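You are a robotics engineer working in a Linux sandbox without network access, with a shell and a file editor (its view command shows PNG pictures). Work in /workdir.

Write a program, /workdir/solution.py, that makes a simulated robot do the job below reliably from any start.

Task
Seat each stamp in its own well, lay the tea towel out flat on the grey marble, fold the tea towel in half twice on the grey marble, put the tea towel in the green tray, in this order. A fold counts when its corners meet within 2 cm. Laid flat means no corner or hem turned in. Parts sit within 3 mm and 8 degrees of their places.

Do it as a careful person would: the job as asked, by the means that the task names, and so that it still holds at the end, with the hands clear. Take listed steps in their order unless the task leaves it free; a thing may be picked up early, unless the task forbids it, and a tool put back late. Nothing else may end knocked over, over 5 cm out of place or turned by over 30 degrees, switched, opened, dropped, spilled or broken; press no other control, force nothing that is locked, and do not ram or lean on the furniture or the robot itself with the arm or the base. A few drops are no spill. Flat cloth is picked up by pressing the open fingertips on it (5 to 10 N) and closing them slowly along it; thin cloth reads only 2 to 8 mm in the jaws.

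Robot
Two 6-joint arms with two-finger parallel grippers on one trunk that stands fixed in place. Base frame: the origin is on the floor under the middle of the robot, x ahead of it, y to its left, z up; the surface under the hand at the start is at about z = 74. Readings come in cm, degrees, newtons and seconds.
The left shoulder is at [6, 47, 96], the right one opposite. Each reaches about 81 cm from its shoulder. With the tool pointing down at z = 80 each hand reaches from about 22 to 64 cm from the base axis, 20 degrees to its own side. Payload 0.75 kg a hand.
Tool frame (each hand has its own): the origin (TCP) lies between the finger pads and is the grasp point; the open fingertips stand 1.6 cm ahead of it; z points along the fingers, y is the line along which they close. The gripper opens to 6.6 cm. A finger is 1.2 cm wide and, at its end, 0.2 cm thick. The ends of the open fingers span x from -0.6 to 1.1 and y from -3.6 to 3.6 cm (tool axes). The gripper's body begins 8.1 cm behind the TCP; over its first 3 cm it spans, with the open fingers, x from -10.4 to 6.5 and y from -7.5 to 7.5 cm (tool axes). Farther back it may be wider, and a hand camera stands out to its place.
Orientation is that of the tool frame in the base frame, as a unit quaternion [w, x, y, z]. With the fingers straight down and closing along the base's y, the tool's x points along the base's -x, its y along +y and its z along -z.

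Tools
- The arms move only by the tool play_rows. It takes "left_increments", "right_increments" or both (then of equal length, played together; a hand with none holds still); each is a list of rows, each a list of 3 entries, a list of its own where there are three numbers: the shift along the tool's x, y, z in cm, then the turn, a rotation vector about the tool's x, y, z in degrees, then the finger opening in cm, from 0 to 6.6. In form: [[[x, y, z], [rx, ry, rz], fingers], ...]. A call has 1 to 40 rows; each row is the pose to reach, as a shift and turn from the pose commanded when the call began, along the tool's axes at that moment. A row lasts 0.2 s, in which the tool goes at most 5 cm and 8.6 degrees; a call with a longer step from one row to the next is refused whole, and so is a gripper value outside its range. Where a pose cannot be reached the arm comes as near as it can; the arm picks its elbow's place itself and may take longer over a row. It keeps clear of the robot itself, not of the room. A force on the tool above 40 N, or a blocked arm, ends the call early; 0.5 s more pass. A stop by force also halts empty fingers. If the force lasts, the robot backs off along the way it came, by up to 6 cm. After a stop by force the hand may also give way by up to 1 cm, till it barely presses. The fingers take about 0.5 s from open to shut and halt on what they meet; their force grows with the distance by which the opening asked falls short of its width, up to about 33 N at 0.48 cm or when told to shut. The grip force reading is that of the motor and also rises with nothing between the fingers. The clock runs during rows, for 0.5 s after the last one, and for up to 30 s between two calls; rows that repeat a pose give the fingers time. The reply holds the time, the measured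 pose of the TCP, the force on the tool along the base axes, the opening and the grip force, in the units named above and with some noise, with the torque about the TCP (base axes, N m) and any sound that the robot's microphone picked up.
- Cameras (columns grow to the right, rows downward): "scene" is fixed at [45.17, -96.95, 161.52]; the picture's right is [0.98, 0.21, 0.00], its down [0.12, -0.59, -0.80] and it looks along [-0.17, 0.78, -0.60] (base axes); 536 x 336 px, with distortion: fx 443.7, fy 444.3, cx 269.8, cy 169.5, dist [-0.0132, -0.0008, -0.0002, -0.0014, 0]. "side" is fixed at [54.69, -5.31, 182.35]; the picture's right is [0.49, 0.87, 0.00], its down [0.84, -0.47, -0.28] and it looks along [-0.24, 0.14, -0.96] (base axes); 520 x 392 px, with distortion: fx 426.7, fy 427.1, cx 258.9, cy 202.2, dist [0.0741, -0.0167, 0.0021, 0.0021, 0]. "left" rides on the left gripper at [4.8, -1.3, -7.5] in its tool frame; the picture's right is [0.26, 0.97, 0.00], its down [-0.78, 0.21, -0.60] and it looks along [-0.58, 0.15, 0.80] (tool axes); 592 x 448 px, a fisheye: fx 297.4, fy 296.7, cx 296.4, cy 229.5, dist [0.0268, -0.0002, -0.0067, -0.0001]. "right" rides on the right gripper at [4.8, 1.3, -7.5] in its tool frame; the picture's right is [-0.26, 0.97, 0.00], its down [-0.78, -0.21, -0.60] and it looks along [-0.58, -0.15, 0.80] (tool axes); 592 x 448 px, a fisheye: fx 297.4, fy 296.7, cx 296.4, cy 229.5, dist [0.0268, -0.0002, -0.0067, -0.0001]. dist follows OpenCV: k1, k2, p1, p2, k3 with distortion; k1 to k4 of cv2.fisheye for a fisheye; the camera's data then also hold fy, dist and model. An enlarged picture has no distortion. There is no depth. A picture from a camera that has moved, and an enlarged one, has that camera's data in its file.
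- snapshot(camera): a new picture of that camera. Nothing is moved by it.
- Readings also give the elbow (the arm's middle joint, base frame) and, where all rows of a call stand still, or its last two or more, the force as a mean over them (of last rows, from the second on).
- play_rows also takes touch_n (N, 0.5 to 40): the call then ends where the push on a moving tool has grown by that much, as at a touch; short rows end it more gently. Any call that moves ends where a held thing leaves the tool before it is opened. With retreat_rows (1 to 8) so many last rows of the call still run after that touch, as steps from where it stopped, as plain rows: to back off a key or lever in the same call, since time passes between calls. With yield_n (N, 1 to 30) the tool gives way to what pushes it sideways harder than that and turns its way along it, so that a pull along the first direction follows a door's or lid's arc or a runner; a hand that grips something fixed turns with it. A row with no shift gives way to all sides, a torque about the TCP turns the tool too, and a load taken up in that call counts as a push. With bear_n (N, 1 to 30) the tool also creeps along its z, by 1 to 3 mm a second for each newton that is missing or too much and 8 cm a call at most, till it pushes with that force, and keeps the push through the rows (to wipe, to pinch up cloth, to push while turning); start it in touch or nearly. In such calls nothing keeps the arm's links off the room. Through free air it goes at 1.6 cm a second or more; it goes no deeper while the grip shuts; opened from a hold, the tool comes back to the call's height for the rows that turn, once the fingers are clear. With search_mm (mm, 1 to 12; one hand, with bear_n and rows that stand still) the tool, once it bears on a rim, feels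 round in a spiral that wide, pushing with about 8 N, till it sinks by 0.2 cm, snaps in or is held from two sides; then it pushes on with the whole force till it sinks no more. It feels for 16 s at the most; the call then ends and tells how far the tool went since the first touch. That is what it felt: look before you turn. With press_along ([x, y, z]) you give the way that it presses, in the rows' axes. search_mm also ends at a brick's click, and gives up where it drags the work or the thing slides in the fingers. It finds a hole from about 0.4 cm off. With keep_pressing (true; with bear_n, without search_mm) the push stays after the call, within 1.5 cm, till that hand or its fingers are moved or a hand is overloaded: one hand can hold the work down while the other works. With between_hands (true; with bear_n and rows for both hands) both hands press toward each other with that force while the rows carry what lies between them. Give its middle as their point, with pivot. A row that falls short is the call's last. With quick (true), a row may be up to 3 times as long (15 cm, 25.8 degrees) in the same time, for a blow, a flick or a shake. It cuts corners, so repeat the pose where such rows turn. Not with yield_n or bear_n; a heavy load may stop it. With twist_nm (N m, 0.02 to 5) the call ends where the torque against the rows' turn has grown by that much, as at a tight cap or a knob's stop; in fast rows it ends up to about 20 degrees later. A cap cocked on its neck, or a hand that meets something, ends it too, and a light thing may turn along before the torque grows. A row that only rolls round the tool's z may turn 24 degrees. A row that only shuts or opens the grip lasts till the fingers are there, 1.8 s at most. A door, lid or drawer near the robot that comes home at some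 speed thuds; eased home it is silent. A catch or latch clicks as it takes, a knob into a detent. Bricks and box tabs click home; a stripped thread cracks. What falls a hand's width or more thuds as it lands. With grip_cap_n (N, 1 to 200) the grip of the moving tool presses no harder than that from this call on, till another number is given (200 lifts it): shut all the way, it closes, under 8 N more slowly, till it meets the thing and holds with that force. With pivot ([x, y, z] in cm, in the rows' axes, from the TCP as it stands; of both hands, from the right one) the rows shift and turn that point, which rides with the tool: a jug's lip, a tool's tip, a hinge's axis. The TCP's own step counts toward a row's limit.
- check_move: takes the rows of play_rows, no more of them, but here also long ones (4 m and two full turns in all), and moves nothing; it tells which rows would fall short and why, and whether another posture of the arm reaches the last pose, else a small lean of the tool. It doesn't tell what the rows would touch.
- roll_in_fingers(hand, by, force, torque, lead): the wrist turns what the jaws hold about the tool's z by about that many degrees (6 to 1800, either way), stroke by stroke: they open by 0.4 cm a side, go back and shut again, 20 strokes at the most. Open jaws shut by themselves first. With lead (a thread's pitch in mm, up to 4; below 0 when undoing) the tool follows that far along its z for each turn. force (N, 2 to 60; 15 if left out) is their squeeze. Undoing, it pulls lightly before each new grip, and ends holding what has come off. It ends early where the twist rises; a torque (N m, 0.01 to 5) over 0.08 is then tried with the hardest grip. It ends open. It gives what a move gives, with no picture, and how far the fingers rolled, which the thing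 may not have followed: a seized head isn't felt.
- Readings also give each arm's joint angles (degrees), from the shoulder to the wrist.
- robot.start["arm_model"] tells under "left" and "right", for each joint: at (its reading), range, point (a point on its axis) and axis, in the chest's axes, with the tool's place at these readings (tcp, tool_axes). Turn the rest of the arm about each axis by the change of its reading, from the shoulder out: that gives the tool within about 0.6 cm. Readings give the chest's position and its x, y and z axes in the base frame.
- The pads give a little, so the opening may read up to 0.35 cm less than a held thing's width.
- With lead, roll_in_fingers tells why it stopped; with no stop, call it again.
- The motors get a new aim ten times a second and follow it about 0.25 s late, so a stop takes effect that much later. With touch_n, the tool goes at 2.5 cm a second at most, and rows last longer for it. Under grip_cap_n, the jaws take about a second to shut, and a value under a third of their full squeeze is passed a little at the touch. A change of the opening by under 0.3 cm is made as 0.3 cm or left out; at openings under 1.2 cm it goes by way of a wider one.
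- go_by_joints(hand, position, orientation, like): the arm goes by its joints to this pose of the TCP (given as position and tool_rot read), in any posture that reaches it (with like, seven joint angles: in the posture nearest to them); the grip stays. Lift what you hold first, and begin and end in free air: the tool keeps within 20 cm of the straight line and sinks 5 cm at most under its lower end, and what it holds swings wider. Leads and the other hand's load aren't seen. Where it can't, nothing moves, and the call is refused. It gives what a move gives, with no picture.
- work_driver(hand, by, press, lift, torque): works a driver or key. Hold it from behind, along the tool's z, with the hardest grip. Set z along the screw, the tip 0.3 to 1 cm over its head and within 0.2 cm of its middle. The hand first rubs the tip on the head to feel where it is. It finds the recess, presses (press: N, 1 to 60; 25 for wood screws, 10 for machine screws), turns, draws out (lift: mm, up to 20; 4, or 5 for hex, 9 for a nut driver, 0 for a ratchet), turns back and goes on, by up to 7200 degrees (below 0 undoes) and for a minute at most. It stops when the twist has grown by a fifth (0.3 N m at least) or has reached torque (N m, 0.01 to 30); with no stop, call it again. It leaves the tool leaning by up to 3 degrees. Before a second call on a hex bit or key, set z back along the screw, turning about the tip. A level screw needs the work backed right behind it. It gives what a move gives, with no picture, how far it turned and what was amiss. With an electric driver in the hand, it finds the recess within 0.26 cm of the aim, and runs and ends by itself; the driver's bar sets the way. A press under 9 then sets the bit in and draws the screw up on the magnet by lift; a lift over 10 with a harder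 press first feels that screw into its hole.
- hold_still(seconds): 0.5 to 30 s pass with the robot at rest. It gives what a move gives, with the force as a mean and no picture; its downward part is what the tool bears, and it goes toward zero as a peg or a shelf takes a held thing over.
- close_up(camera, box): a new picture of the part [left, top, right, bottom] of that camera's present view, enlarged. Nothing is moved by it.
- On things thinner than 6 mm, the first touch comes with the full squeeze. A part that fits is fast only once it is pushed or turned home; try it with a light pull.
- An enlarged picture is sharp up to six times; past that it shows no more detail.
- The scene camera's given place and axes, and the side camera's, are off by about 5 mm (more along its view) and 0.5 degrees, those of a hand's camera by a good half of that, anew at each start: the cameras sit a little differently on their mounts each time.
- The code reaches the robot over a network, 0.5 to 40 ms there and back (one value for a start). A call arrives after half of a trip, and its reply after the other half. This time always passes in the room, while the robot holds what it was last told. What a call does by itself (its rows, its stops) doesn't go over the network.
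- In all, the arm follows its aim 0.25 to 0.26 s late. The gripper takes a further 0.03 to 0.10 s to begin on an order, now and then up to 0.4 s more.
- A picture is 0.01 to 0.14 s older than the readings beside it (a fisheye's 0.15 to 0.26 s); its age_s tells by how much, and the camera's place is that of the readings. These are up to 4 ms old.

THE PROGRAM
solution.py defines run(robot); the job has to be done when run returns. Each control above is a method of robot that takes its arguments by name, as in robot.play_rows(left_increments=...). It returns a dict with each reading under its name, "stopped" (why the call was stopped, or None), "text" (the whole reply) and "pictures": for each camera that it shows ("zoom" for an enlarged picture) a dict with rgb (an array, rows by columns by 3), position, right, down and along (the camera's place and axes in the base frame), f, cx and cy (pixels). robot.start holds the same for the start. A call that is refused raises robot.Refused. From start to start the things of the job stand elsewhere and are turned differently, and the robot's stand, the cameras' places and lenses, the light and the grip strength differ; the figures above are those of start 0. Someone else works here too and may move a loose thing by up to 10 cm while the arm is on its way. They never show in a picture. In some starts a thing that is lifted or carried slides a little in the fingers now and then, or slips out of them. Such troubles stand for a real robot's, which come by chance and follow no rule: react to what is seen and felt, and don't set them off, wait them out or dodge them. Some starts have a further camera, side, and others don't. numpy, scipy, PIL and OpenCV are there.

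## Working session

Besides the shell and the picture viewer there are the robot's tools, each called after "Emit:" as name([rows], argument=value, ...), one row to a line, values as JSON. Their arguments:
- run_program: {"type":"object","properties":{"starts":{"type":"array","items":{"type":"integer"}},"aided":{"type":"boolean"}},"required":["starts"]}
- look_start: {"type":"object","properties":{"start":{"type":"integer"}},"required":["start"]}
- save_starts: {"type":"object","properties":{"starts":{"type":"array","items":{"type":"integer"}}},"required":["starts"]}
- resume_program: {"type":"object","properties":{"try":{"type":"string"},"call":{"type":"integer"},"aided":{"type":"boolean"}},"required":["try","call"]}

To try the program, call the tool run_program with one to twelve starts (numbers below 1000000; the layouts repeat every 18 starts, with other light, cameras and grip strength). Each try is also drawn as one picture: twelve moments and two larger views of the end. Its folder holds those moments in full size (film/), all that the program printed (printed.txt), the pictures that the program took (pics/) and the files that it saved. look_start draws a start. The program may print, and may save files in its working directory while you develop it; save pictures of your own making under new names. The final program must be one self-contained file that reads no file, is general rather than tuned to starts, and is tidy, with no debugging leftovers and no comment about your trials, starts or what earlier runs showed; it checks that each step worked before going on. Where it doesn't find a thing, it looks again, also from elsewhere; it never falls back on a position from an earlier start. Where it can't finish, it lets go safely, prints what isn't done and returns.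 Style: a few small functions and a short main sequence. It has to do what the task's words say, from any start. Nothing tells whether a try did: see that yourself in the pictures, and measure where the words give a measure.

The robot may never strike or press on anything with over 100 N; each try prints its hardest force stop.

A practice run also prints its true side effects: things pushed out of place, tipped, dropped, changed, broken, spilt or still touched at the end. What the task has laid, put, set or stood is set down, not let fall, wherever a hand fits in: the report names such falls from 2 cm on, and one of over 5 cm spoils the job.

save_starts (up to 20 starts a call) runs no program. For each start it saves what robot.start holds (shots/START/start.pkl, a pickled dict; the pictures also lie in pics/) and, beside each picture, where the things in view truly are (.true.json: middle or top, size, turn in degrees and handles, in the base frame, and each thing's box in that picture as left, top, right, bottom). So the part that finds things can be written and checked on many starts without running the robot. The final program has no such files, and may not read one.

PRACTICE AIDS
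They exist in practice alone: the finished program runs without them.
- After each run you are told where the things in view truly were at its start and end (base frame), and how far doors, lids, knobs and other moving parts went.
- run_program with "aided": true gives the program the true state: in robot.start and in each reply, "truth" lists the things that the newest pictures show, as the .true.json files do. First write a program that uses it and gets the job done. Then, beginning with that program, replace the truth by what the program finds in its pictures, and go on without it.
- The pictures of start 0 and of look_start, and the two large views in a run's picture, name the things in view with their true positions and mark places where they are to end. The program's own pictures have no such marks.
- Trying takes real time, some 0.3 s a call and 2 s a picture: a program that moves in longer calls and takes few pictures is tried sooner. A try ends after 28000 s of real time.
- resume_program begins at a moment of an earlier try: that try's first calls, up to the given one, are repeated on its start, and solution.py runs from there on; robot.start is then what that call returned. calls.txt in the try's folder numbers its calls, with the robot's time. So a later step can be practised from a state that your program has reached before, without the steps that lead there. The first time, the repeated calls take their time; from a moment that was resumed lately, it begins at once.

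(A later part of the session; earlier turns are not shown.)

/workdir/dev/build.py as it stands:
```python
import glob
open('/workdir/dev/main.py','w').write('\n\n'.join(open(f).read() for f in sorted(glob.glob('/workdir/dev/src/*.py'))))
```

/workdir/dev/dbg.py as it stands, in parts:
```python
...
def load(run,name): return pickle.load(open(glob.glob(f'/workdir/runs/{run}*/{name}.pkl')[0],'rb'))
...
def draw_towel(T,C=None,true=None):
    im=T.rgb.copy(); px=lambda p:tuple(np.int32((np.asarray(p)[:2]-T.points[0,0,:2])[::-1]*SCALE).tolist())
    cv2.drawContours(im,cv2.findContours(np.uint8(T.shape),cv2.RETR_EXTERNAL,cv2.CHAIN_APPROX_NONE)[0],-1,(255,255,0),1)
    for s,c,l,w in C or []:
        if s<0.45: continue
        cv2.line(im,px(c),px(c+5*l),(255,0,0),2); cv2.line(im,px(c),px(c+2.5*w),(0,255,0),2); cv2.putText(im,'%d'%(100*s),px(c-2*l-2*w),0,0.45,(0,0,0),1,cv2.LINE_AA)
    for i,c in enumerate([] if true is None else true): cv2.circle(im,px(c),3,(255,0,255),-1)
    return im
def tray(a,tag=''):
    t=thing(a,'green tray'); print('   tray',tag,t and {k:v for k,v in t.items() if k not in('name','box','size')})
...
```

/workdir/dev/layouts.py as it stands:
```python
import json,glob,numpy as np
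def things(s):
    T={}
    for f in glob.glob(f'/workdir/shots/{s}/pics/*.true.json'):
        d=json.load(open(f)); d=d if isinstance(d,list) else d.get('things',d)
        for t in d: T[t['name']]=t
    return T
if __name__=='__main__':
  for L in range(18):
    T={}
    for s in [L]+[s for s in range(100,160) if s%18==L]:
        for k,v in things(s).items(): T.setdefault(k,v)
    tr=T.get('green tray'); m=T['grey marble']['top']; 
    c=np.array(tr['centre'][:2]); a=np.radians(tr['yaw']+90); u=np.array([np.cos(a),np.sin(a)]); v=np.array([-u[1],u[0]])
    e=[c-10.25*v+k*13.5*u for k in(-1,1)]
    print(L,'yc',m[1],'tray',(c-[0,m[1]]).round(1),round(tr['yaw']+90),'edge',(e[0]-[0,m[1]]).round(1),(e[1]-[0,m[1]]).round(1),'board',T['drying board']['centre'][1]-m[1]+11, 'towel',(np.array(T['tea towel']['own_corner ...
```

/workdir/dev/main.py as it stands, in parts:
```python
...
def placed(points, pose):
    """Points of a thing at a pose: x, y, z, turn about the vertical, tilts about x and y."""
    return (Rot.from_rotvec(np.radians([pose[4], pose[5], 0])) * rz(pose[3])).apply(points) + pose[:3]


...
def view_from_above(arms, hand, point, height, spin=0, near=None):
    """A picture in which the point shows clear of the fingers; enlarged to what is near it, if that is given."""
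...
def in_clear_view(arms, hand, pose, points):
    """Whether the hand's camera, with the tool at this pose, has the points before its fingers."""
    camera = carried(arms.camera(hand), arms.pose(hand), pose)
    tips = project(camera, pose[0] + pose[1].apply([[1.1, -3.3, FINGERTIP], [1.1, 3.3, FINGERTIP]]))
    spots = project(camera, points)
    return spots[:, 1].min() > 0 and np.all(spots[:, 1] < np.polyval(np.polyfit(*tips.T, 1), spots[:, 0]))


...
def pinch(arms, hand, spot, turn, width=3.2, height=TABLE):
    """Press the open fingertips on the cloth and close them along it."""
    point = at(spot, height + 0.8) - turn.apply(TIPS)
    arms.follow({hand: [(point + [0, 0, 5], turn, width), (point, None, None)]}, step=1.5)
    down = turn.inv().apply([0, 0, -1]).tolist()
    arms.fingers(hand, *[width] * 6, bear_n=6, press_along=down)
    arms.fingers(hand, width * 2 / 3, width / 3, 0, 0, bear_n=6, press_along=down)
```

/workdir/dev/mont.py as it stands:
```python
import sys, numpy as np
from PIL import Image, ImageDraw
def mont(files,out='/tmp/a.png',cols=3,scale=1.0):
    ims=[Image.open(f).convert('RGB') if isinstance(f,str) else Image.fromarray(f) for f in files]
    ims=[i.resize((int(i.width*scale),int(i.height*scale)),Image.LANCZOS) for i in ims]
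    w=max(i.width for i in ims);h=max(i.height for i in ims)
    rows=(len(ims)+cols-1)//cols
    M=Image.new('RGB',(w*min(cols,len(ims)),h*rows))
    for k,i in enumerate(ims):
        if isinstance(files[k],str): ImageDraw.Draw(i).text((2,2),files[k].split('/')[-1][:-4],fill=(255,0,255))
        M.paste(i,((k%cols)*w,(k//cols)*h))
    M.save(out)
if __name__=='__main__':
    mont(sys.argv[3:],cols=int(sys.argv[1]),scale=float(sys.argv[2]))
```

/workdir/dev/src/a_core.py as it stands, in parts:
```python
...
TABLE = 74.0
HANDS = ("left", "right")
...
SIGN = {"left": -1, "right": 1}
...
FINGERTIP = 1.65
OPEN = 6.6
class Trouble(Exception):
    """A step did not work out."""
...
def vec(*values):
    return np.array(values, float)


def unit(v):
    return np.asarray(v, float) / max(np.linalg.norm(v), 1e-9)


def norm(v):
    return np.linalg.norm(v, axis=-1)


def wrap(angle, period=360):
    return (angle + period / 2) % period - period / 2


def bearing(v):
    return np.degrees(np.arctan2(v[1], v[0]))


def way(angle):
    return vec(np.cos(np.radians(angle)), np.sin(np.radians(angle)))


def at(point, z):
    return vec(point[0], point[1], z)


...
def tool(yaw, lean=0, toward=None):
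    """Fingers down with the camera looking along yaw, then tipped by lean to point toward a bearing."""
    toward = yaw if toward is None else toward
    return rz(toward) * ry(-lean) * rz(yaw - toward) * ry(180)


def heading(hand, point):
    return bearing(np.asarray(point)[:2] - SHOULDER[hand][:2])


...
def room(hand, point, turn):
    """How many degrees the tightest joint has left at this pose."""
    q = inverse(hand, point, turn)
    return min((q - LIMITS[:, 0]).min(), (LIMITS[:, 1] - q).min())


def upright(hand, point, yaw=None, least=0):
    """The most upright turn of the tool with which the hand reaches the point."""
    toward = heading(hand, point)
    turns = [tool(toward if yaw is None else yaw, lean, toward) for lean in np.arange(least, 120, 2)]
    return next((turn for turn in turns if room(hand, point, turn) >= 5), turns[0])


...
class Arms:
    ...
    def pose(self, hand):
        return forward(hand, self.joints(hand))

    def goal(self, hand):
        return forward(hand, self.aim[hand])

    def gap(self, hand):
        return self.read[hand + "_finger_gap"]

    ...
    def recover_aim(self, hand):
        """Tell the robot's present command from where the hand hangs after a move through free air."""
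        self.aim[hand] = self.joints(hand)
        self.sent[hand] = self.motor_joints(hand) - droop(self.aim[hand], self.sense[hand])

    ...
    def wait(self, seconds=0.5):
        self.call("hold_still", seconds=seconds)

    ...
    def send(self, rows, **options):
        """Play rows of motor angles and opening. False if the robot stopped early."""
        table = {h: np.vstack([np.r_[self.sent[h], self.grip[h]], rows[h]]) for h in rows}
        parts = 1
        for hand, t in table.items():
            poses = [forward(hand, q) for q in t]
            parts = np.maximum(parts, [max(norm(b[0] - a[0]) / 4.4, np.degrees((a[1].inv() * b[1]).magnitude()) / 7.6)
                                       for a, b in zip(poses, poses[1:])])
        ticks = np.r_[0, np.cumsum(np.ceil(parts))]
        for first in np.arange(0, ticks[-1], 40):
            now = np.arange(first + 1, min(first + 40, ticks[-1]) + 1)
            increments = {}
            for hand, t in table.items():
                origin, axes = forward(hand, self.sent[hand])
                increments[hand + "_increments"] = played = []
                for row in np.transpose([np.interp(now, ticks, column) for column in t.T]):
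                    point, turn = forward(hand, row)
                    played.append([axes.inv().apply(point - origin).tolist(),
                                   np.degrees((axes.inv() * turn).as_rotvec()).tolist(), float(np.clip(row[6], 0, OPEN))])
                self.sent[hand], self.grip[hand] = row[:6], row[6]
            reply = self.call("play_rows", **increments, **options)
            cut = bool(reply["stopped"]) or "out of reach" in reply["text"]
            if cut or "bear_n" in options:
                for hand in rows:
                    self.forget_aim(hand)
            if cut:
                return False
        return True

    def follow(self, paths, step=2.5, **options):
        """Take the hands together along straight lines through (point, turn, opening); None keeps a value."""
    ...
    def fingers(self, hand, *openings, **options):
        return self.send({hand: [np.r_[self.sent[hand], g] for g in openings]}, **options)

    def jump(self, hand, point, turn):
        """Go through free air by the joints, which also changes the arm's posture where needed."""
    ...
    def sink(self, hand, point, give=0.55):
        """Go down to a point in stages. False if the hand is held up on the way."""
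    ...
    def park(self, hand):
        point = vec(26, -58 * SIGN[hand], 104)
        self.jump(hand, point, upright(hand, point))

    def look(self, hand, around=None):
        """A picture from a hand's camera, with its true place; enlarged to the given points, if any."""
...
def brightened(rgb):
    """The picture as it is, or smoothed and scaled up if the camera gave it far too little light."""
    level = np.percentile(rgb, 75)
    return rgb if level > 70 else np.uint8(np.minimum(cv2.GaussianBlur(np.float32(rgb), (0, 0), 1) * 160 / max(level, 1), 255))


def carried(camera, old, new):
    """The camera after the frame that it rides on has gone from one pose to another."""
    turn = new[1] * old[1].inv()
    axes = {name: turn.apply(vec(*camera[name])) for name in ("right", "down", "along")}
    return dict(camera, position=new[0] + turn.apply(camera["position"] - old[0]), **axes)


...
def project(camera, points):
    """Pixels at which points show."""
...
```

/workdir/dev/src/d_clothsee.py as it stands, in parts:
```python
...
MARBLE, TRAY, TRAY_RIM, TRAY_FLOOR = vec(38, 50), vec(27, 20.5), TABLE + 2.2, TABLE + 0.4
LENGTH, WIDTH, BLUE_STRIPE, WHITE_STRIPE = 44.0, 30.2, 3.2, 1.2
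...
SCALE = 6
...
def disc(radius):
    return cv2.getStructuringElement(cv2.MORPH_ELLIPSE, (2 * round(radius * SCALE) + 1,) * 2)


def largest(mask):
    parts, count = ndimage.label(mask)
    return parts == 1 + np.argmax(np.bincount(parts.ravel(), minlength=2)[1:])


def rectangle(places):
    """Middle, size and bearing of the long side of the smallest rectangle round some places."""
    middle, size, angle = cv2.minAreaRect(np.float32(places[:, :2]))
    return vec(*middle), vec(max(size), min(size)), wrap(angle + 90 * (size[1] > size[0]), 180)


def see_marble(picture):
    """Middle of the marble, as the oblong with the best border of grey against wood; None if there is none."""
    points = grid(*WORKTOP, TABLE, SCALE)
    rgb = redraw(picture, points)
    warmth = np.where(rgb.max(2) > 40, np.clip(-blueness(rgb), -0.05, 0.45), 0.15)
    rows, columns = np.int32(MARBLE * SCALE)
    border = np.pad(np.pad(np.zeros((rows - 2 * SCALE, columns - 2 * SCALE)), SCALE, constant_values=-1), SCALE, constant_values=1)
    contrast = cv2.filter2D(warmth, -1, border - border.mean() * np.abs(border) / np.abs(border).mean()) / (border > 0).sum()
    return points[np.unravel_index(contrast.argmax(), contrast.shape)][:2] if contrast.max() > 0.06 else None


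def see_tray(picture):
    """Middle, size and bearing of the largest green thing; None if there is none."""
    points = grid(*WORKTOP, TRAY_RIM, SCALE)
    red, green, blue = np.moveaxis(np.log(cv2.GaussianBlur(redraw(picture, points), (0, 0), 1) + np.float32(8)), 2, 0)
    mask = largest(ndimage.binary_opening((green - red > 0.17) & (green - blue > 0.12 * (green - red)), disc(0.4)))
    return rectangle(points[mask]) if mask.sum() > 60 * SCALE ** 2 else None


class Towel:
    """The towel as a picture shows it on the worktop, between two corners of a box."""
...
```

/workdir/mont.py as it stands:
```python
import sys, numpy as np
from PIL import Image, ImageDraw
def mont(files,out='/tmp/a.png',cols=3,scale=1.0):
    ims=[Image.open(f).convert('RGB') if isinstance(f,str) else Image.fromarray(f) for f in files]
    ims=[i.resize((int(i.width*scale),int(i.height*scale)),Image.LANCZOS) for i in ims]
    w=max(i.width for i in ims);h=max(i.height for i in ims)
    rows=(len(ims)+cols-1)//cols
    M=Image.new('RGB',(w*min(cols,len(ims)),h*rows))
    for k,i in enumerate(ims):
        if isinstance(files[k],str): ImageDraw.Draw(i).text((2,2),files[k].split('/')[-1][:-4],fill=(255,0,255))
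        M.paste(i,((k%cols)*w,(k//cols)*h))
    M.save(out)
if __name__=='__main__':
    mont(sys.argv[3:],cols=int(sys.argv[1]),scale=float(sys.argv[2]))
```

View /tmp/a.png

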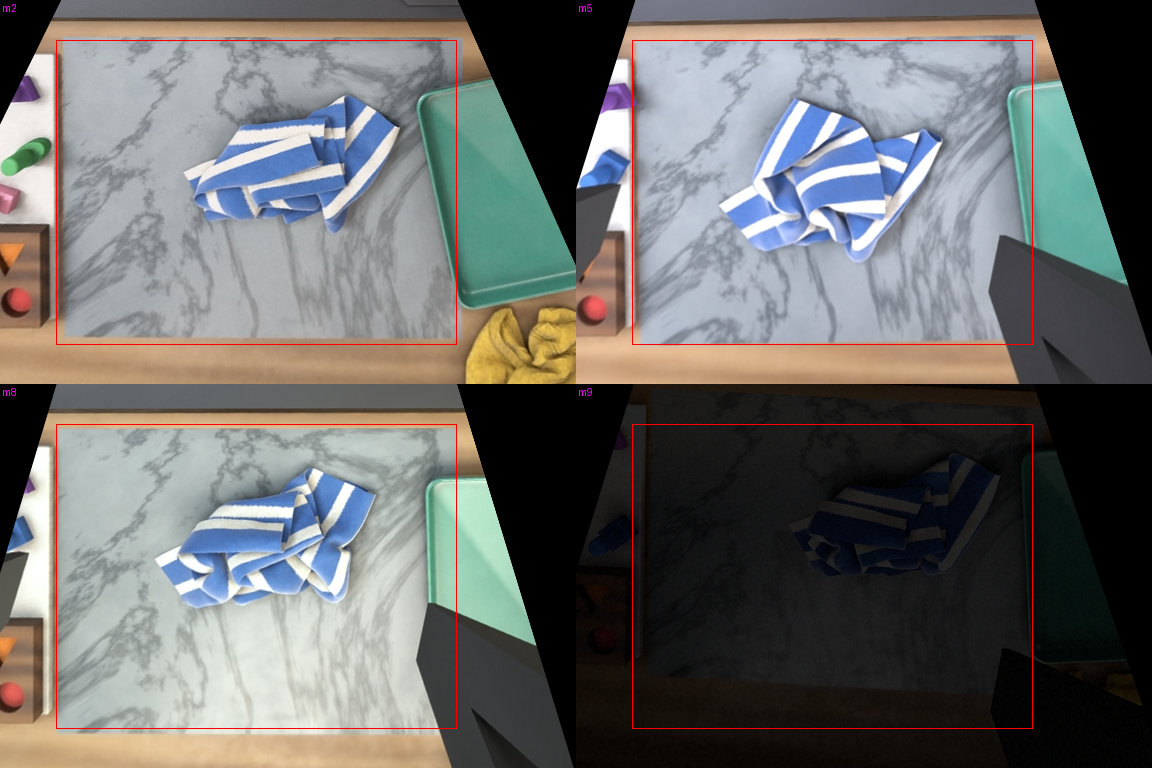

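```bash
cd /workdir; cat runs/026_start0/solution.py; cut -c1-170 runs/026_start0/log.txt; sed -n 3,30p runs/035_start13/solution.py; grep -h "true" runs/031_start13/log.txt | cut -c1-150; python3 dev/layouts.py | cut -c1-170
```

```text
import sys; sys.path.insert(0,'/workdir/dev')
from dbg import *
def run(robot):
    a,cp=begin(robot); h='left'
    c=vec(38,36,75)
    for p,yaw,lean in ((vec(27,35,84),0,25),(vec(37,36,92),0,0),(vec(39,45,86),-90,10)):
        a.jump(h,p,tool(yaw,lean)); shot(a,'rim',a.look(h,around(c,8,2)))
    spot=vec(34.5,34)
    turn,lean=pinch_turn(h,spot,0)
    a.jump(h,at(spot,86),turn)
    pinch(a,h,spot,turn); show(a,'pinched',h); tray(a)
    for k in range(6):
        a.shift(h,vec(0,0,3 if k<4 else 8),step=1.5); show(a,'up',h); towel(a); tray(a)
        if k%2: a.robot.close_up(camera='side',box=[200,130,400,280])
resumed /workdir/runs/022_start0/cp_heap.pkl
[73.0s/118s] pinched left at [34.6  33.74 75.88] off [0. 0. 0.] F[1.4, 0.1, 11.5] gap 0.35 q[ 25  21 129   0  30 -65]
   tray  {'centre': [39.8, 46.5, 75.1], 'yaw': -97.0, 'tilt': 0, 'foot_top_z': [74.0, 76.2]}
[74.0s/123s] up left at [34.58 33.71 78.71] off [-0.02 -0.03 -0.17] F[-2.5, 0.1, -8.1] gap 0.26 q[ 25  16 129   0  35 -65]
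   towel  [[40.7, 9.8, 74.1], [46.1, 22.7, 74.1], [33.7, 35.3, 75.8], [36.3, 27.6, 76.5]] 0.23 top 79.1
   tray  {'centre': [39.8, 46.5, 75.1], 'yaw': -97.0, 'tilt': 0, 'foot_top_z': [74.0, 76.2]}
[74.9s/127s] up left at [34.54 33.75 81.79] off [-0.06  0.01 -0.09] F[-1.3, -0.3, -8.3] gap 0.26 q[ 25  11 128   0  41 -65]
   towel  [[40.7, 9.9, 74.1], [46.1, 22.7, 74.1], [33.7, 35.4, 78.9], [36.1, 27.7, 78.1]] 0.22 top 82.2
   tray  {'centre': [39.8, 46.5, 75.1], 'yaw': -97.0, 'tilt': 0, 'foot_top_z': [74.0, 76.2]}
[75.9s/131s] up left at [34.59 33.74 84.79] off [-0.01 -0.   -0.08] F[-0.1, 1.2, -7.9] gap 0.26 q[ 25   7 126   0  47 -65]
   towel  [[40.7, 9.9, 74.1], [46.1, 22.9, 74.1], [33.7, 35.5, 81.9], [36.3, 27.4, 79.6]] 0.22 top 85.0
   tray  {'centre': [39.8, 46.5, 75.1], 'yaw': -97.0, 'tilt': 0, 'foot_top_z': [74.0, 76.2]}
[76.8s/134s] up left at [34.56 33.71 87.7 ] off [-0.04 -0.03 -0.18] F[0.6, 0.0, -8.1] gap 0.26 q[ 25   3 124   0  53 -65]
   towel  [[40.3, 10.8, 74.1], [45.6, 24.2, 74.1], [33.7, 35.5, 84.8], [36.5, 27.4, 81.4]] 0.2 top 87.9
   tray  {'centre': [39.8, 46.5, 75.1], 'yaw': -97.0, 'tilt': 0, 'foot_top_z': [74.0, 76.2]}
[78.6s/142s] up left at [34.55 33.66 95.64] off [-0.05 -0.08 -0.24] F[0.5, 0.1, -8.1] gap 0.26 q[ 25  -5 116   0  68 -65]
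   towel  [[40.7, 11.3, 74.1], [44.9, 25.7, 74.1], [33.6, 35.4, 92.8], [34.6, 20.0, 75.9]] 0.2 top 95.3
   tray  {'centre': [39.8, 46.5, 75.1], 'yaw': -97.0, 'tilt': 0, 'foot_top_z': [74.0, 76.2]}
[80.3s/151s] up left at [ 34.55  33.71 103.69] off [-0.05 -0.03 -0.19] F[1.2, -1.9, -7.0] gap 0.26 q[ 25  -8 104   0  84 -65]
   towel  [[41.1, 14.1, 74.1], [38.3, 37.9, 76.5], [33.6, 35.4, 100.8], [34.6, 25.4, 74.1]] 0.18 top 103.4
   tray  {'centre': [39.8, 46.5, 75.1], 'yaw': -97.0, 'tilt': 0, 'foot_top_z': [74.0, 76.2]}
def P(h,p,yaw=None,g=None): return (p,upright(h,p,yaw),g)
def meet(a):
    c=corners(a); print('   meet 03/12',norm(c[0]-c[3]).round(1),norm(c[1]-c[2]).round(1),'01/23',norm(c[0]-c[1]).round(1),norm(c[2]-c[3]).round(1),'02/13',norm(c[0]-c[2]).round(1),norm(c[1]-c[3]).round(1))
def run(robot):
    a,cp=begin(robot); yc=cp['yc']
    c=corners(a)[:,:2]; ends={'left':(c[0]+c[3])/2,'right':(c[1]+c[2])/2}; l=unit(ends['left']-ends['right']); w=vec(l[1],-l[0])
    for h in HANDS:
        spot=ends[h]+SIGN[h]*2.5*l; turn,lean=pinch_turn(h,spot,bearing(w)); a.jump(h,at(spot,86),turn); pinch(a,h,spot,turn); show(a,'pinched',h)
    a.follow({h:[(a.goal(h)[0]+[0,0,3],None,None)] for h in HANDS}); [a.recover_aim(h) for h in HANDS]; show(a,'up',*HANDS); towel(a)
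    y=yc-2; span=39
    def both(x,z,s=span): return {'left':P('left',vec(x,y+s/2,z),-90),'right':P('right',vec(x,y-s/2,z),90)}
    def go(*S,**k): return a.follow({h:[s[h] for s in S] for h in HANDS},**k)
    go(both(39,94),both(46,94),step=2); a.wait(); towel(a); a.robot.snapshot(camera='scene')
    go(both(43,90),both(30,78.5),both(26,77.2),step=1.5); towel(a)
    a.follow({h:[(None,None,2.5),(None,None,2.5),(None,None,2.5),(a.goal(h)[0]+[-1,0,6],None,None)] for h in HANDS},step=1); towel(a); meet(a)
    survey_dbg(a,yc,'fold1'); checkpoint(a,'fold1',yc=yc)
    c=corners(a)[:,:2]; l=unit(c[0]+c[3]-c[1]-c[2]); w=vec(l[1],-l[0]); spot=c.mean(0)-7.5*w
    h='left'; turn,lean=pinch_turn(h,spot,bearing(l)); a.jump(h,at(spot,86),turn); pinch(a,h,spot,turn,4); show(a,'pinched',h)
    a.shift(h,vec(0,0,3)); a.recover_aim(h); show(a,'up',h)
    a.shift(h,vec(0,0,22),step=2); a.wait(); towel(a); a.robot.snapshot(camera='scene'); show(a,'hang',h); checkpoint(a,'hang2',yc=yc)
    y=yc+5
    a.follow({h:[P(h,vec(54,y,101),-90),P(h,vec(51,y,97),-90),P(h,vec(32,y,78.5),-90),P(h,vec(28,y,77.4),-90)]},step=1.5); towel(a)
    a.follow({h:[(None,None,2.5),(None,None,2.5),(None,None,2.5),(a.goal(h)[0]+[-1,0,6],None,None)]},step=1); towel(a); meet(a)
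    survey_dbg(a,yc,'fold2'); a.robot.snapshot(camera='scene'); checkpoint(a,'fold2',yc=yc)
0 yc 15.0 tray [39.8 31.5] -7 edge [25.2 23. ] [52.  19.7] board -25.5 towel [[41, -5], [46, 8], [33, 20], [37, 12]]
1 yc 25.0 tray [39.2 31.6] 7 edge [27.  19.8] [53.8 23.1] board -25.5 towel [[41, -9], [46, 5], [33, 17], [35, 7]]
2 yc 25.0 tray [39.6 31.6] 12 edge [28.5 18.8] [54.9 24.4] board -25.5 towel [[39, -10], [44, 4], [32, 15], [33, 6]]
3 yc 15.0 tray [39.  34.5] 0 edge [25.5 24.2] [52.5 24.2] board -25.5 towel [[42, -14], [45, 0], [32, 11], [31, 1]]
4 yc 15.0 tray [39.6 34.3] 0 edge [26.1 24. ] [53.1 24. ] board -25.5 towel [[41, -14], [44, -2], [33, 11], [36, 2]]
5 yc 15.0 tray [40.1 32.7] 7 edge [27.9 20.9] [54.7 24.2] board -25.5 towel [[43, -15], [46, 0], [33, 11], [31, -3]]
6 yc 15.0 tray [39.9 33.6] -2 edge [26.1 23.8] [53.  22.9] board -25.5 towel [[41, -9], [48, 3], [37, 17], [39, 8]]
7 yc 15.0 tray [40.4 32.6] 1 edge [27.1 22.1] [54.1 22.6] board -25.5 towel [[42, -13], [48, 0], [36, 11], [39, 1]]
8 yc 5.0 tray [40.8 31.4] 2 edge [27.7 20.7] [54.6 21.6] board -25.5 towel [[38, -13], [42, 0], [28, 11], [33, 4]]
9 yc 15.0 tray [39.4 33.3] 6 edge [27.  21.7] [53.9 24.5] board -25.5 towel [[39, -7], [43, 8], [30, 17], [36, 8]]
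10 yc 15.0 tray [41.4 34.3] -1 edge [27.7 24.3] [54.7 23.8] board -25.5 towel [[38, -10], [42, 2], [29, 13], [33, 4]]
11 yc 15.0 tray [40.5 34. ] 2 edge [27.4 23.3] [54.3 24.2] board -25.5 towel [[38, -11], [42, 3], [29, 11], [32, 1]]
12 yc 15.0 tray [40.1 32.8] -3 edge [26.1 23.3] [53.  21.9] board -25.5 towel [[41, -7], [47, 6], [36, 18], [34, 9]]
13 yc 15.0 tray [40.9 33. ] -5 edge [26.6 24. ] [53.5 21.6] board -25.5 towel [[41, -12], [47, 1], [36, 14], [45, 6]]
14 yc 15.0 tray [41.1 33.9] 3 edge [28.2 23. ] [55.1 24.4] board -25.5 towel [[42, -6], [49, 8], [37, 19], [35, 12]]
15 yc 15.0 tray [40.6 33.8] -3 edge [26.6 24.3] [53.5 22.9] board -25.5 towel [[40, -13], [44, -2], [32, 12], [35, 3]]
16 yc 15.0 tray [41.1 31.8] -3 edge [27.1 22.3] [54.  20.9] board -25.5 towel [[43, -8], [48, 4], [37, 18], [36, 6]]
17 yc 15.0 tray [39.2 33.5] -4 edge [25.  24.2] [52.  22.3] board -25.5 towel [[37, -6], [41, 9], [28, 19], [30, 11]]
```

```bash
cd /workdir; python3 - <<'E'
import re
s=open('dev/src/a_core.py').read()
s=s.replace("""            parts = np.maximum(parts, [max(norm(b[0] - a[0]) / 4.4, np.degrees((a[1].inv() * b[1]).magnitude()) / 7.6)
                                       for a, b in zip(poses, poses[1:])])
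""","""            steps = [max(norm(b[0] - a[0]) / 4.4, np.degrees((a[1].inv() * b[1]).magnitude()) / 7.6) for a, b in zip(poses, poses[1:])]
            parts = np.maximum(parts, np.maximum(steps, np.abs(np.diff(t, axis=0)).max(1) / 15))
""")
open('dev/src/a_core.py','w').write(s)
s=open('dev/src/d_clothsee.py').read()
s=s.replace('''    return points[np.unravel_index(contrast.argmax(), contrast.shape)][:2] if contrast.max() > 0.06 else None''','''    return points[np.unravel_index(contrast.argmax(), contrast.shape)][:2], contrast.max()''')
s=s.replace('"""Middle of the marble, as the oblong with the best border of grey against wood; None if there is none."""','"""Middle of the marble, as the oblong with the best border of grey against wood, and that border\'s contrast."""')
s=s.replace('''    mask = largest(ndimage.binary_opening((green - red > 0.17) & (green - blue > 0.12 * (green - red)), disc(0.4)))
''','''    mask = ndimage.binary_opening((green - red > 0.17) & (green - blue > 0.12 * (green - red)), disc(0.2))
    mask &= largest(cv2.dilate(np.uint8(mask), disc(1.5)))
''')
s+='''
    def frame(self):
        """Middle and size of the rectangle round its blue part, and the ways along the long and the short side."""
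        middle, size, angle = rectangle(self.places)
        angle = wrap(angle - 70, 180) + 70
        return middle, size, way(angle), way(angle - 90)

    def fills(self, length, width, slack):
        """Whether it lies as a whole rectangle of about this size."""
        if len(self.places) < 5 * SCALE ** 2:
            return False
        middle, size, along, across = self.frame()
        tips = [middle + (a * size[0] * along + b * size[1] * across) / 2 for a in (-1, 1) for b in (-1, 1)]
        return (np.abs(size - [length, width]).max() < slack and len(self.places) > (1 - slack / 20) * size.prod() * SCALE ** 2
                and max(norm(self.places - tip).min() for tip in tips) < slack)

    def middle_across(self, point, along):
        """The place midway between its two edges, in the band of 4 cm that crosses it at a point."""
        across = way(bearing(along) + 90)
        offsets = (self.places[np.abs((self.places - point) @ along) < 2] - point) @ across
        if len(offsets) < 20 * SCALE ** 2:
            raise Trouble("the towel is no longer where it was")
        low, high = np.percentile(offsets, (2, 98))
        return point + across * (low + high) / 2, (high - low) / 0.96
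'''
open('dev/src/d_clothsee.py','w').write(s)
E
cat > dev/src/e_cloth.py <<'E'
# ---------------------------------------------------------------- handling cloth

TIPS = vec(0.25, 0, FINGERTIP)
INWARD = {"left": -90, "right": 90}
BITE, BESIDE, INSET = 1.6, 1.2, 1.2
BLUE_LENGTH = LENGTH - WHITE_STRIPE
SPAN = BLUE_LENGTH - 2 * INSET


def box(middle, half):
    return np.array([at(middle + np.multiply(half, signs), TABLE) for signs in itertools.product((-1, 0, 1), repeat=2)])


def in_clear_view(arms, hand, pose, points):
    """Whether the hand's camera, with the tool at this pose, has the points before its fingers."""
    camera = carried(arms.camera(hand), arms.pose(hand), pose)
    tips = project(camera, pose[0] + pose[1].apply([[1.1, -3.3, FINGERTIP], [1.1, 3.3, FINGERTIP]]))
    spots = project(camera, points)
    return spots.min() > 0 and np.all(spots[:, 1] < np.polyval(np.polyfit(*tips.T, 1), spots[:, 0]))


def overlook(arms, hand, points, yaw=0):
    """A picture of these points, from as low and as nearly overhead as will show them all."""
    centre, yaw = points.mean(0)[:2], yaw + 15 * SIGN[hand]
    for height, back in itertools.product(range(87, 130, 4), range(-2, 30, 2)):
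        place = at(centre - back * way(yaw) - max(height - 93, 0) / 2.5 * way(heading(hand, centre)), height)
        turn = upright(hand, place, yaw)
        if in_clear_view(arms, hand, (place, turn), points):
            break
    arms.fingers(hand, OPEN)
    arms.jump(hand, place, turn)
    return arms.look(hand, points)


def find_tray(arms, near):
    for offset in ((0, 0), (0, 0), (0, 14), (0, -16), (0, -32)):
        seen = see_tray(overlook(arms, "left", box(near + offset, TRAY / 2 + 3), -90))
        if seen and np.abs(seen[1] - TRAY).max() < 1.5:
            return seen[0], seen[2]
        near = seen[0] if seen else near
    raise Trouble("the green tray was not found")


class Site:
    """Where the marble and the tray are, and the stretch of marble that the tray leaves free."""

    def __init__(self, arms):
        arms.park("right")
        sightings = []
        for y in (15, 30, 0, -15):
            sightings.append(see_marble(overlook(arms, "left", box(vec(41, y), MARBLE / 2 + 2))))
            self.marble, contrast = max(sightings, key=lambda seen: seen[1])
            if contrast > 0.12:
                break
        self.tray, self.tray_turn = find_tray(arms, self.marble + [0, 32])
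        self.edge = self.marble[0] - MARBLE[0] / 2 - 2
        self.low = self.marble[1] - MARBLE[1] / 2
        self.middle = min(self.marble[1], (self.low + placed(box(vec(0, 0), TRAY / 2 - [1, 0]), np.r_[self.tray, 0, self.tray_turn, 0, 0])[:, 1].min()) / 2)

    def off_tray(self, places):
        """How far outside of the tray's rim places are."""
        return (np.abs((places - self.tray) @ np.transpose([way(self.tray_turn), way(self.tray_turn + 90)])) - TRAY / 2).max(-1)

    def is_open(self, spot):
        """Whether the fingers can come down on the worktop here."""
        return spot[0] > self.edge + 5.6 and spot[1] > self.low + 0.3 and self.off_tray(spot) > 1


def survey(arms, site):
    arms.park("right")
    area = box(site.marble, MARBLE / 2 + [2, 1])
    return Towel(overlook(arms, "left", area), area[0] - 4, area[-1] + 4)


def tips_at(hand, point, yaw=None):
    """The stop of a path that has the fingertips at a point."""
    turn = upright(hand, point + [0, 0, FINGERTIP], yaw)
    return point - turn.apply(TIPS), turn, None


def carry(arms, paths, step=2.0):
    """Follow paths with cloth in the hands."""
    if not arms.follow(paths, step):
        raise Trouble("the arms were held up")
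    if not all(holds_cloth(arms, hand) for hand in paths):
        raise Trouble("the towel slipped out of the fingers")


def holds_cloth(arms, hand):
    return arms.grip[hand] == 0 and arms.gap(hand) > 0.07


def pinch_turn(hand, spot, yaw, towards):
    """The most upright turn, leaning toward one of these bearings, with which the fingertips reach a spot."""
    turns = (tool(yaw, lean, toward) for lean in range(0, 36, 2) for toward in towards)
    return next((turn for turn in turns if room(hand, at(spot, TABLE) - turn.apply(TIPS), turn) >= 4), None)


def pinch(arms, hand, spot, turn, width, force=6, thickness=0.3):
    """Press the open fingertips on the cloth and close them along it."""
    slant = width / 2 * abs(turn.apply([0, 1, 0])[2])
    point = at(spot, TABLE + 0.5 + thickness + slant) - turn.apply(TIPS)
    here, over = arms.goal(hand)[0], point + [0, 0, 5]
    arms.follow({hand: [(at(over, max(here[2], over[2])), upright(hand, at(over, max(here[2], over[2]))), width), (over, turn, None)]})
    if not arms.sink(hand, point, 1 + thickness):
        raise Trouble("the fingers met something beside the towel")
    press = dict(bear_n=force, press_along=turn.inv().apply([0, 0, -1]).tolist())
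    arms.fingers(hand, *[width] * 5, **press)
    for _ in range(3):
        if arms.fingers(hand, arms.gap(hand) * 2 / 3, arms.gap(hand) / 3, 0, 0, **press):
            break
    arms.grip[hand] = 0


def lift(arms, *hands):
    """Raise the pinched cloth a little. False if a hand comes up empty."""
    arms.follow({hand: [(arms.goal(hand)[0] + [0, 0, 3], None, None)] for hand in hands}, step=1)
    for hand in HANDS:
        arms.recover_aim(hand)
    return all(holds_cloth(arms, hand) for hand in hands)


def let_go(arms, *hands, ahead=2.0):
    """Open the fingers and draw them off the cloth, over the edge that they held."""
    goals = {hand: arms.goal(hand)[0] for hand in hands}
    arms.follow({hand: [(None, None, 2.0)] * 3 + [(goals[hand] + [ahead, 0, 1.2], None, None)] for hand in hands}, step=0.8)
    arms.follow({hand: [tips_at(hand, goals[hand] + [ahead / 2, 0, 8], INWARD[hand])[:2] + (OPEN,)] for hand in hands})


def lay(arms, site, lanes, depth, reach, low=1.7):
    """Hang the cloth before the worktop and draw it up over the edge until the fingertips are at x = reach."""
    path = [(site.edge + 4, depth + 3), (site.edge - 4, depth + 2), (site.edge - 4, depth - 3.5),
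            (site.edge + 2, depth - 6), (reach - 11, low + 3), (reach, low)]
    carry(arms, {hand: [tips_at(hand, vec(x, y, TABLE + z), INWARD[hand]) for (x, z), y in zip(path, np.broadcast_to(lane, 6))]
                 for hand, lane in lanes.items()}, step=1.8)


def set_down(arms, site):
    """Lower whatever the hands still hold onto the marble, and open them."""
    holding = [hand for hand in HANDS if holds_cloth(arms, hand)]
    for hand in HANDS:
        if hand not in holding:
            arms.follow({hand: [(None, None, 3.0), (at(arms.goal(hand)[0], max(arms.goal(hand)[0][2], 88)), None, OPEN)]})
            arms.park(hand)
    if holding:
        places = {"left": vec(38, site.middle + 8), "right": vec(34, site.low + 10)}
        arms.follow({hand: [tips_at(hand, at(places[hand], z), INWARD[hand]) for z in (100, TABLE + 5)] for hand in holding})
        let_go(arms, *holding)


# ---------------------------------------------------------------- spreading the towel

def corner_grip(site, hand, corner):
    """Spot and turn for taking the long edge by a corner, one finger on the cloth and one beside it; None if out of reach."""
    spot = corner.place + INSET * corner.along + (BITE - BESIDE) / 2 * corner.across
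    inward = bearing(corner.across)
    turn = pinch_turn(hand, spot, bearing(corner.along), [inward + np.clip(wrap(heading(hand, spot) - inward), -90, 90)])
    return (spot, turn) if turn is not None and site.is_open(spot) else None


def take_corner(arms, site, hand, near, reach, suits=lambda corner: True):
    """Pick up the best corner that a close look shows within some cm of a place. False if there is none."""
    for bite in (0, 0.5, 1.2):
        for _ in range(3):
            picture = view_from_above(arms, hand, near, 88 + reach / 2, 0, box(near, reach + 5))
            corners = [c for c in Towel(picture, near - reach - 7, near + reach + 7).corners()
                       if c.score > 0.45 and norm(c.place - near) < reach and suits(c) and corner_grip(site, hand, c)]
            if not corners:
                return False
            corner, centred = corners[0], norm(corners[0].place - near) < 3
            near, reach = corner.place, 4
            if centred:
                break
        spot, turn = corner_grip(site, hand, corner)
        pinch(arms, hand, spot + bite / 2 * corner.across, turn, BITE + BESIDE + bite)
        if lift(arms, hand):
            return True
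        arms.fingers(hand, OPEN)
    return False


def take_fold(arms, site, towel):
    """Pinch the towel with the left hand where it comes nearest to the tray."""
    inner = towel.points[cv2.erode(np.uint8(towel.shape), disc(1.5)) > 0][:, :2]
    for spot in sorted(inner[::7], key=site.off_tray):
        turn = pinch_turn("left", spot, site.tray_turn - 90, [-90])
        if turn is not None and site.is_open(spot) and site.off_tray(spot) > 3:
            view_from_above(arms, "left", spot, 90)
            pinch(arms, "left", spot, turn, 4.0, thickness=1.5)
            return lift(arms, "left")
    return False


def trail(arms, site, twist):
    """Let the towel hang from the left hand, then lay its lower end out before the right hand; gives that place."""
    land = vec(33, max(site.low + 8, 0))
    tips = arms.goal("left")[0]
    hang, end = at(land, TABLE + 55), at(land + 26 * way(60), TABLE + 31)
    carry(arms, {"left": [tips_at("left", at(tips, max(tips[2], TABLE + 28))), tips_at("left", hang, heading("left", hang) + twist)]}, step=2.5)
    arms.wait(1)
    carry(arms, {"left": [tips_at("left", end, heading("left", end) + twist)]})
    return land


def long_edge(site, towel):
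    """Two corners with a long edge between them that the hands can reach; None if there are none."""
    corners = [corner for corner in towel.corners() if corner.score > 0.5]
    for left, right in itertools.permutations(corners, 2):
        chord = left.place - right.place
        if (34 < norm(chord) < LENGTH + 1 and chord[1] > 20 and min(right.along @ unit(chord), -left.along @ unit(chord)) > 0.7
                and left.across @ right.across > 0.3 and corner_grip(site, "left", left) and corner_grip(site, "right", right)):
            return {"right": right, "left": left}
    return None


def take_two_corners(arms, site, towel):
    """Get a corner into each hand."""
    pair = long_edge(site, towel)
    if pair and take_corner(arms, site, "left", pair["left"].place, 4) and take_corner(arms, site, "right", pair["right"].place, 4):
        return
    if not holds_cloth(arms, "left"):
        on_tray = site.off_tray(towel.places).min() < 0.3
        corners = [] if on_tray else [corner for corner in towel.corners() if corner_grip(site, "left", corner)]
        if not (any(take_corner(arms, site, "left", corner.place, 4) for corner in corners[:2]) or take_fold(arms, site, towel)):
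            raise Trouble("the towel could not be picked up")
    for twist in (0, 100, -100):
        arms.park("right")
        if take_corner(arms, site, "right", trail(arms, site, twist) + [0, 3], 12):
            return
    raise Trouble("no second corner of the towel was found")


def stretch(arms, site):
    """Hang the towel between the hands and part them until it is taut; gives their distance then."""
    def apart(poses):
        return norm(np.subtract(*[point + turn.apply(TIPS) for point, turn in map(poses, HANDS)]))

    right = vec(site.edge + 8, site.middle - SPAN / 2, TABLE + 33)
    first = np.clip(apart(arms.pose) - 1, 24, SPAN - 3)
    ends = {"right": right, "left": right + [0, first, 0]}
    halfway = {hand: at((arms.goal(hand)[0] + ends[hand]) / 2, TABLE + 24) for hand in HANDS}
    carry(arms, {hand: [tips_at(hand, halfway[hand]), tips_at(hand, ends[hand], INWARD[hand])] for hand in HANDS})
    for span in np.arange(first + 1.4, 52, 1.4):
        carry(arms, {"left": [tips_at("left", right + [0, span, 0], INWARD["left"])], "right": [(None, None, None)]})
        if apart(arms.goal) - apart(arms.pose) > 0.9:
            break
    return apart(arms.pose)


def lay_out(arms, site, span):
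    """Lay the hanging towel across the marble."""
    right = site.middle - SPAN / 2
    widths = np.r_[[span - 0.8] * 4, [min(span - 0.8, SPAN)] * 2]
    lay(arms, site, {"right": right, "left": right + widths}, WIDTH - BITE, site.edge + 34, low=3)


def spread(arms, site):
    """Lay the towel out flat; gives how it then lies."""
    for _ in range(8):
        towel = survey(arms, site)
        if len(towel.places) < 30 * SCALE ** 2:
            raise Trouble("the towel was not found")
        if towel.fills(BLUE_LENGTH, WIDTH, 1.0):
            return towel
        try:
            take_two_corners(arms, site, towel)
            for _ in range(3):
                span = stretch(arms, site)
                lay_out(arms, site, span)
                if abs(span - SPAN) < 2.5:
                    break
                let_go(arms, "left")
                released, held = arms.goal("left")[0][:2], arms.goal("right")[0][:2]
                if not take_corner(arms, site, "left", vec(site.edge + 12, site.middle + 12), 14,
                                   lambda corner: norm(corner.place - held) > WIDTH + 2 and norm(corner.place - released) > 12):
                    break
            let_go(arms, *[hand for hand in HANDS if holds_cloth(arms, hand)])
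        except Trouble as trouble:
            print(f"{trouble}; starting anew")
            set_down(arms, site)
    raise Trouble("the towel could not be laid flat")
E
python3 dev/build.py
cat > dev/t4.py <<'E'
import sys; sys.path.insert(0,'/workdir/dev')
from dbg import *
fs=sorted(glob.glob('/workdir/runs/022*/dbg/*_heap.pkl'))+sorted(glob.glob('/workdir/runs/022*/dbg/*_tip.pkl'))+sorted(glob.glob('/workdir/runs/0[2-4]*/dbg/*_laid.pkl'))+glob.glob('/workdir/runs/027*/dbg/*diag.pkl')
for i,f in enumerate(fs):
    d=pickle.load(open(f,'rb')); pic=dict(d['pic'],rgb=brightened(d['pic']['rgb'])); C=np.array(d['towel']['own_corners']) if d['towel'] else None
    c=C.mean(0)[:2] if 'tip' not in f else C[2,:2]+[2,5]; t=time.time(); r=vec(20,27) if 'tip' not in f else vec(15,20)
    T=Towel(pic,c-r,c+r); F=T.corners(); 
    print(f[14:],round(time.time()-t,1),T.frame()[1],T.fills(42.8,30.2,1.0),[(round(k.score,2),round(norm(C[:,:2]-k.place).min(),1)) for k in F[:5]], round(see_marble(pic)[1],2))
    cv2.imwrite(f'/tmp/t{i:02d}.png',draw_towel(T,F,C)[...,::-1])
E
python3 dev/t4.py | sed 's/np.float64//g'; python3 dev/mont.py 5 0.9 /tmp/t[0-9][0-9].png
```

```text
022_start0/dbg/001_heap.pkl 0.4 [23.04 21.06] False [((0.69), (1.8)), ((0.54), (4.3)), ((0.48), (9.9)), ((0.43), (8.3)), ((0.37), (3.3))] 0.25
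022_start13/dbg/001_heap.pkl 0.4 [27.78 13.71] False [((0.81), (2.9)), ((0.61), (4.8)), ((0.5), (7.5)), ((0.44), (1.4)), ((0.42), (3.7))] 0.23
022_start2/dbg/001_heap.pkl 0.4 [24.41 16.98] False [((0.85), (2.6)), ((0.52), (1.9)), ((0.5), (4.3)), ((0.37), (4.4)), ((0.34), (6.0))] 0.29
022_start5/dbg/001_heap.pkl 0.4 [23.91 17.07] False [((0.8), (2.2)), ((0.52), (2.9)), ((0.47), (1.3)), ((0.44), (4.3)), ((0.41), (7.9))] 0.25
022_start8/dbg/001_heap.pkl 0.4 [26.78 16.32] False [((0.77), (4.3)), ((0.66), (1.9)), ((0.48), (6.1)), ((0.41), (9.7)), ((0.4), (7.5))] 0.29
022_start9/dbg/001_heap.pkl 0.3 [26.09 13.44] False [((0.59), (3.4)), ((0.46), (3.9)), ((0.42), (5.8)), ((0.42), (8.0)), ((0.35), (2.9))] 0.12
022_start0/dbg/003_tip.pkl 0.4 [28.62 14.65] False [((0.61), (11.2)), ((0.6), (0.9)), ((0.46), (9.9)), ((0.35), (10.5)), ((0.33), (6.0))] 0.06
022_start13/dbg/003_tip.pkl 0.3 [25.19 12.81] False [((0.89), (0.4)), ((0.74), (0.3)), ((0.57), (5.7)), ((0.54), (11.7)), ((0.44), (3.8))] 0.08
022_start2/dbg/003_tip.pkl 0.4 [28.46 17.28] False [((0.83), (0.4)), ((0.73), (11.2)), ((0.54), (7.4)), ((0.5), (2.6)), ((0.41), (4.5))] 0.13
022_start5/dbg/003_tip.pkl 0.3 [27.14 14.09] False [((0.56), (0.2)), ((0.39), (6.6)), ((0.35), (5.6)), ((0.31), (4.5))] 0.09
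022_start8/dbg/003_tip.pkl 0.4 [28.19 16.23] False [((0.5), (0.5)), ((0.44), (8.6)), ((0.42), (5.4)), ((0.42), (7.1)), ((0.32), (4.8))] 0.07
022_start9/dbg/003_tip.pkl 0.3 [18.38 15.66] False [((0.63), (11.3)), ((0.56), (3.8))] 0.07
028_start2/dbg/001_laid.pkl 0.4 [25.87 18.4 ] False [((0.65), (3.4)), ((0.52), (3.4)), ((0.5), (3.6))] 0.26
030_start13/dbg/002_laid.pkl 0.6 [45.57 31.22] False [((0.85), (0.9)), ((0.72), (1.1)), ((0.62), (0.5)), ((0.46), (3.6)), ((0.45), (3.3))] 0.22
031_start13/dbg/003_laid.pkl 0.7 [43.25 31.96] False [((0.92), (0.2)), ((0.9), (8.6)), ((0.84), (1.0)), ((0.46), (8.2)), ((0.46), (12.0))] 0.18
032_start13/dbg/001_laid.pkl 0.6 [44.17 30.5 ] False [((0.94), (0.2)), ((0.87), (1.2)), ((0.68), (1.7)), ((0.57), (2.9)), ((0.47), (8.4))] 0.23
033_start13/dbg/001_laid.pkl 0.6 [44.01 29.78] False [((0.92), (0.1)), ((0.89), (1.1)), ((0.83), (1.4)), ((0.54), (2.8)), ((0.48), (6.4))] 0.23
034_start13/dbg/001_laid.pkl 0.6 [43.68 31.48] False [((0.86), (0.3)), ((0.77), (0.3)), ((0.69), (1.2)), ((0.49), (0.6)), ((0.47), (15.1))] 0.24
027_start2/dbg/002_diag.pkl 0.5 [45.13 19.91] False [((0.53), (3.3)), ((0.5), (2.2)), ((0.45), (4.1)), ((0.44), (9.2)), ((0.41), (4.3))] 0.3
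```

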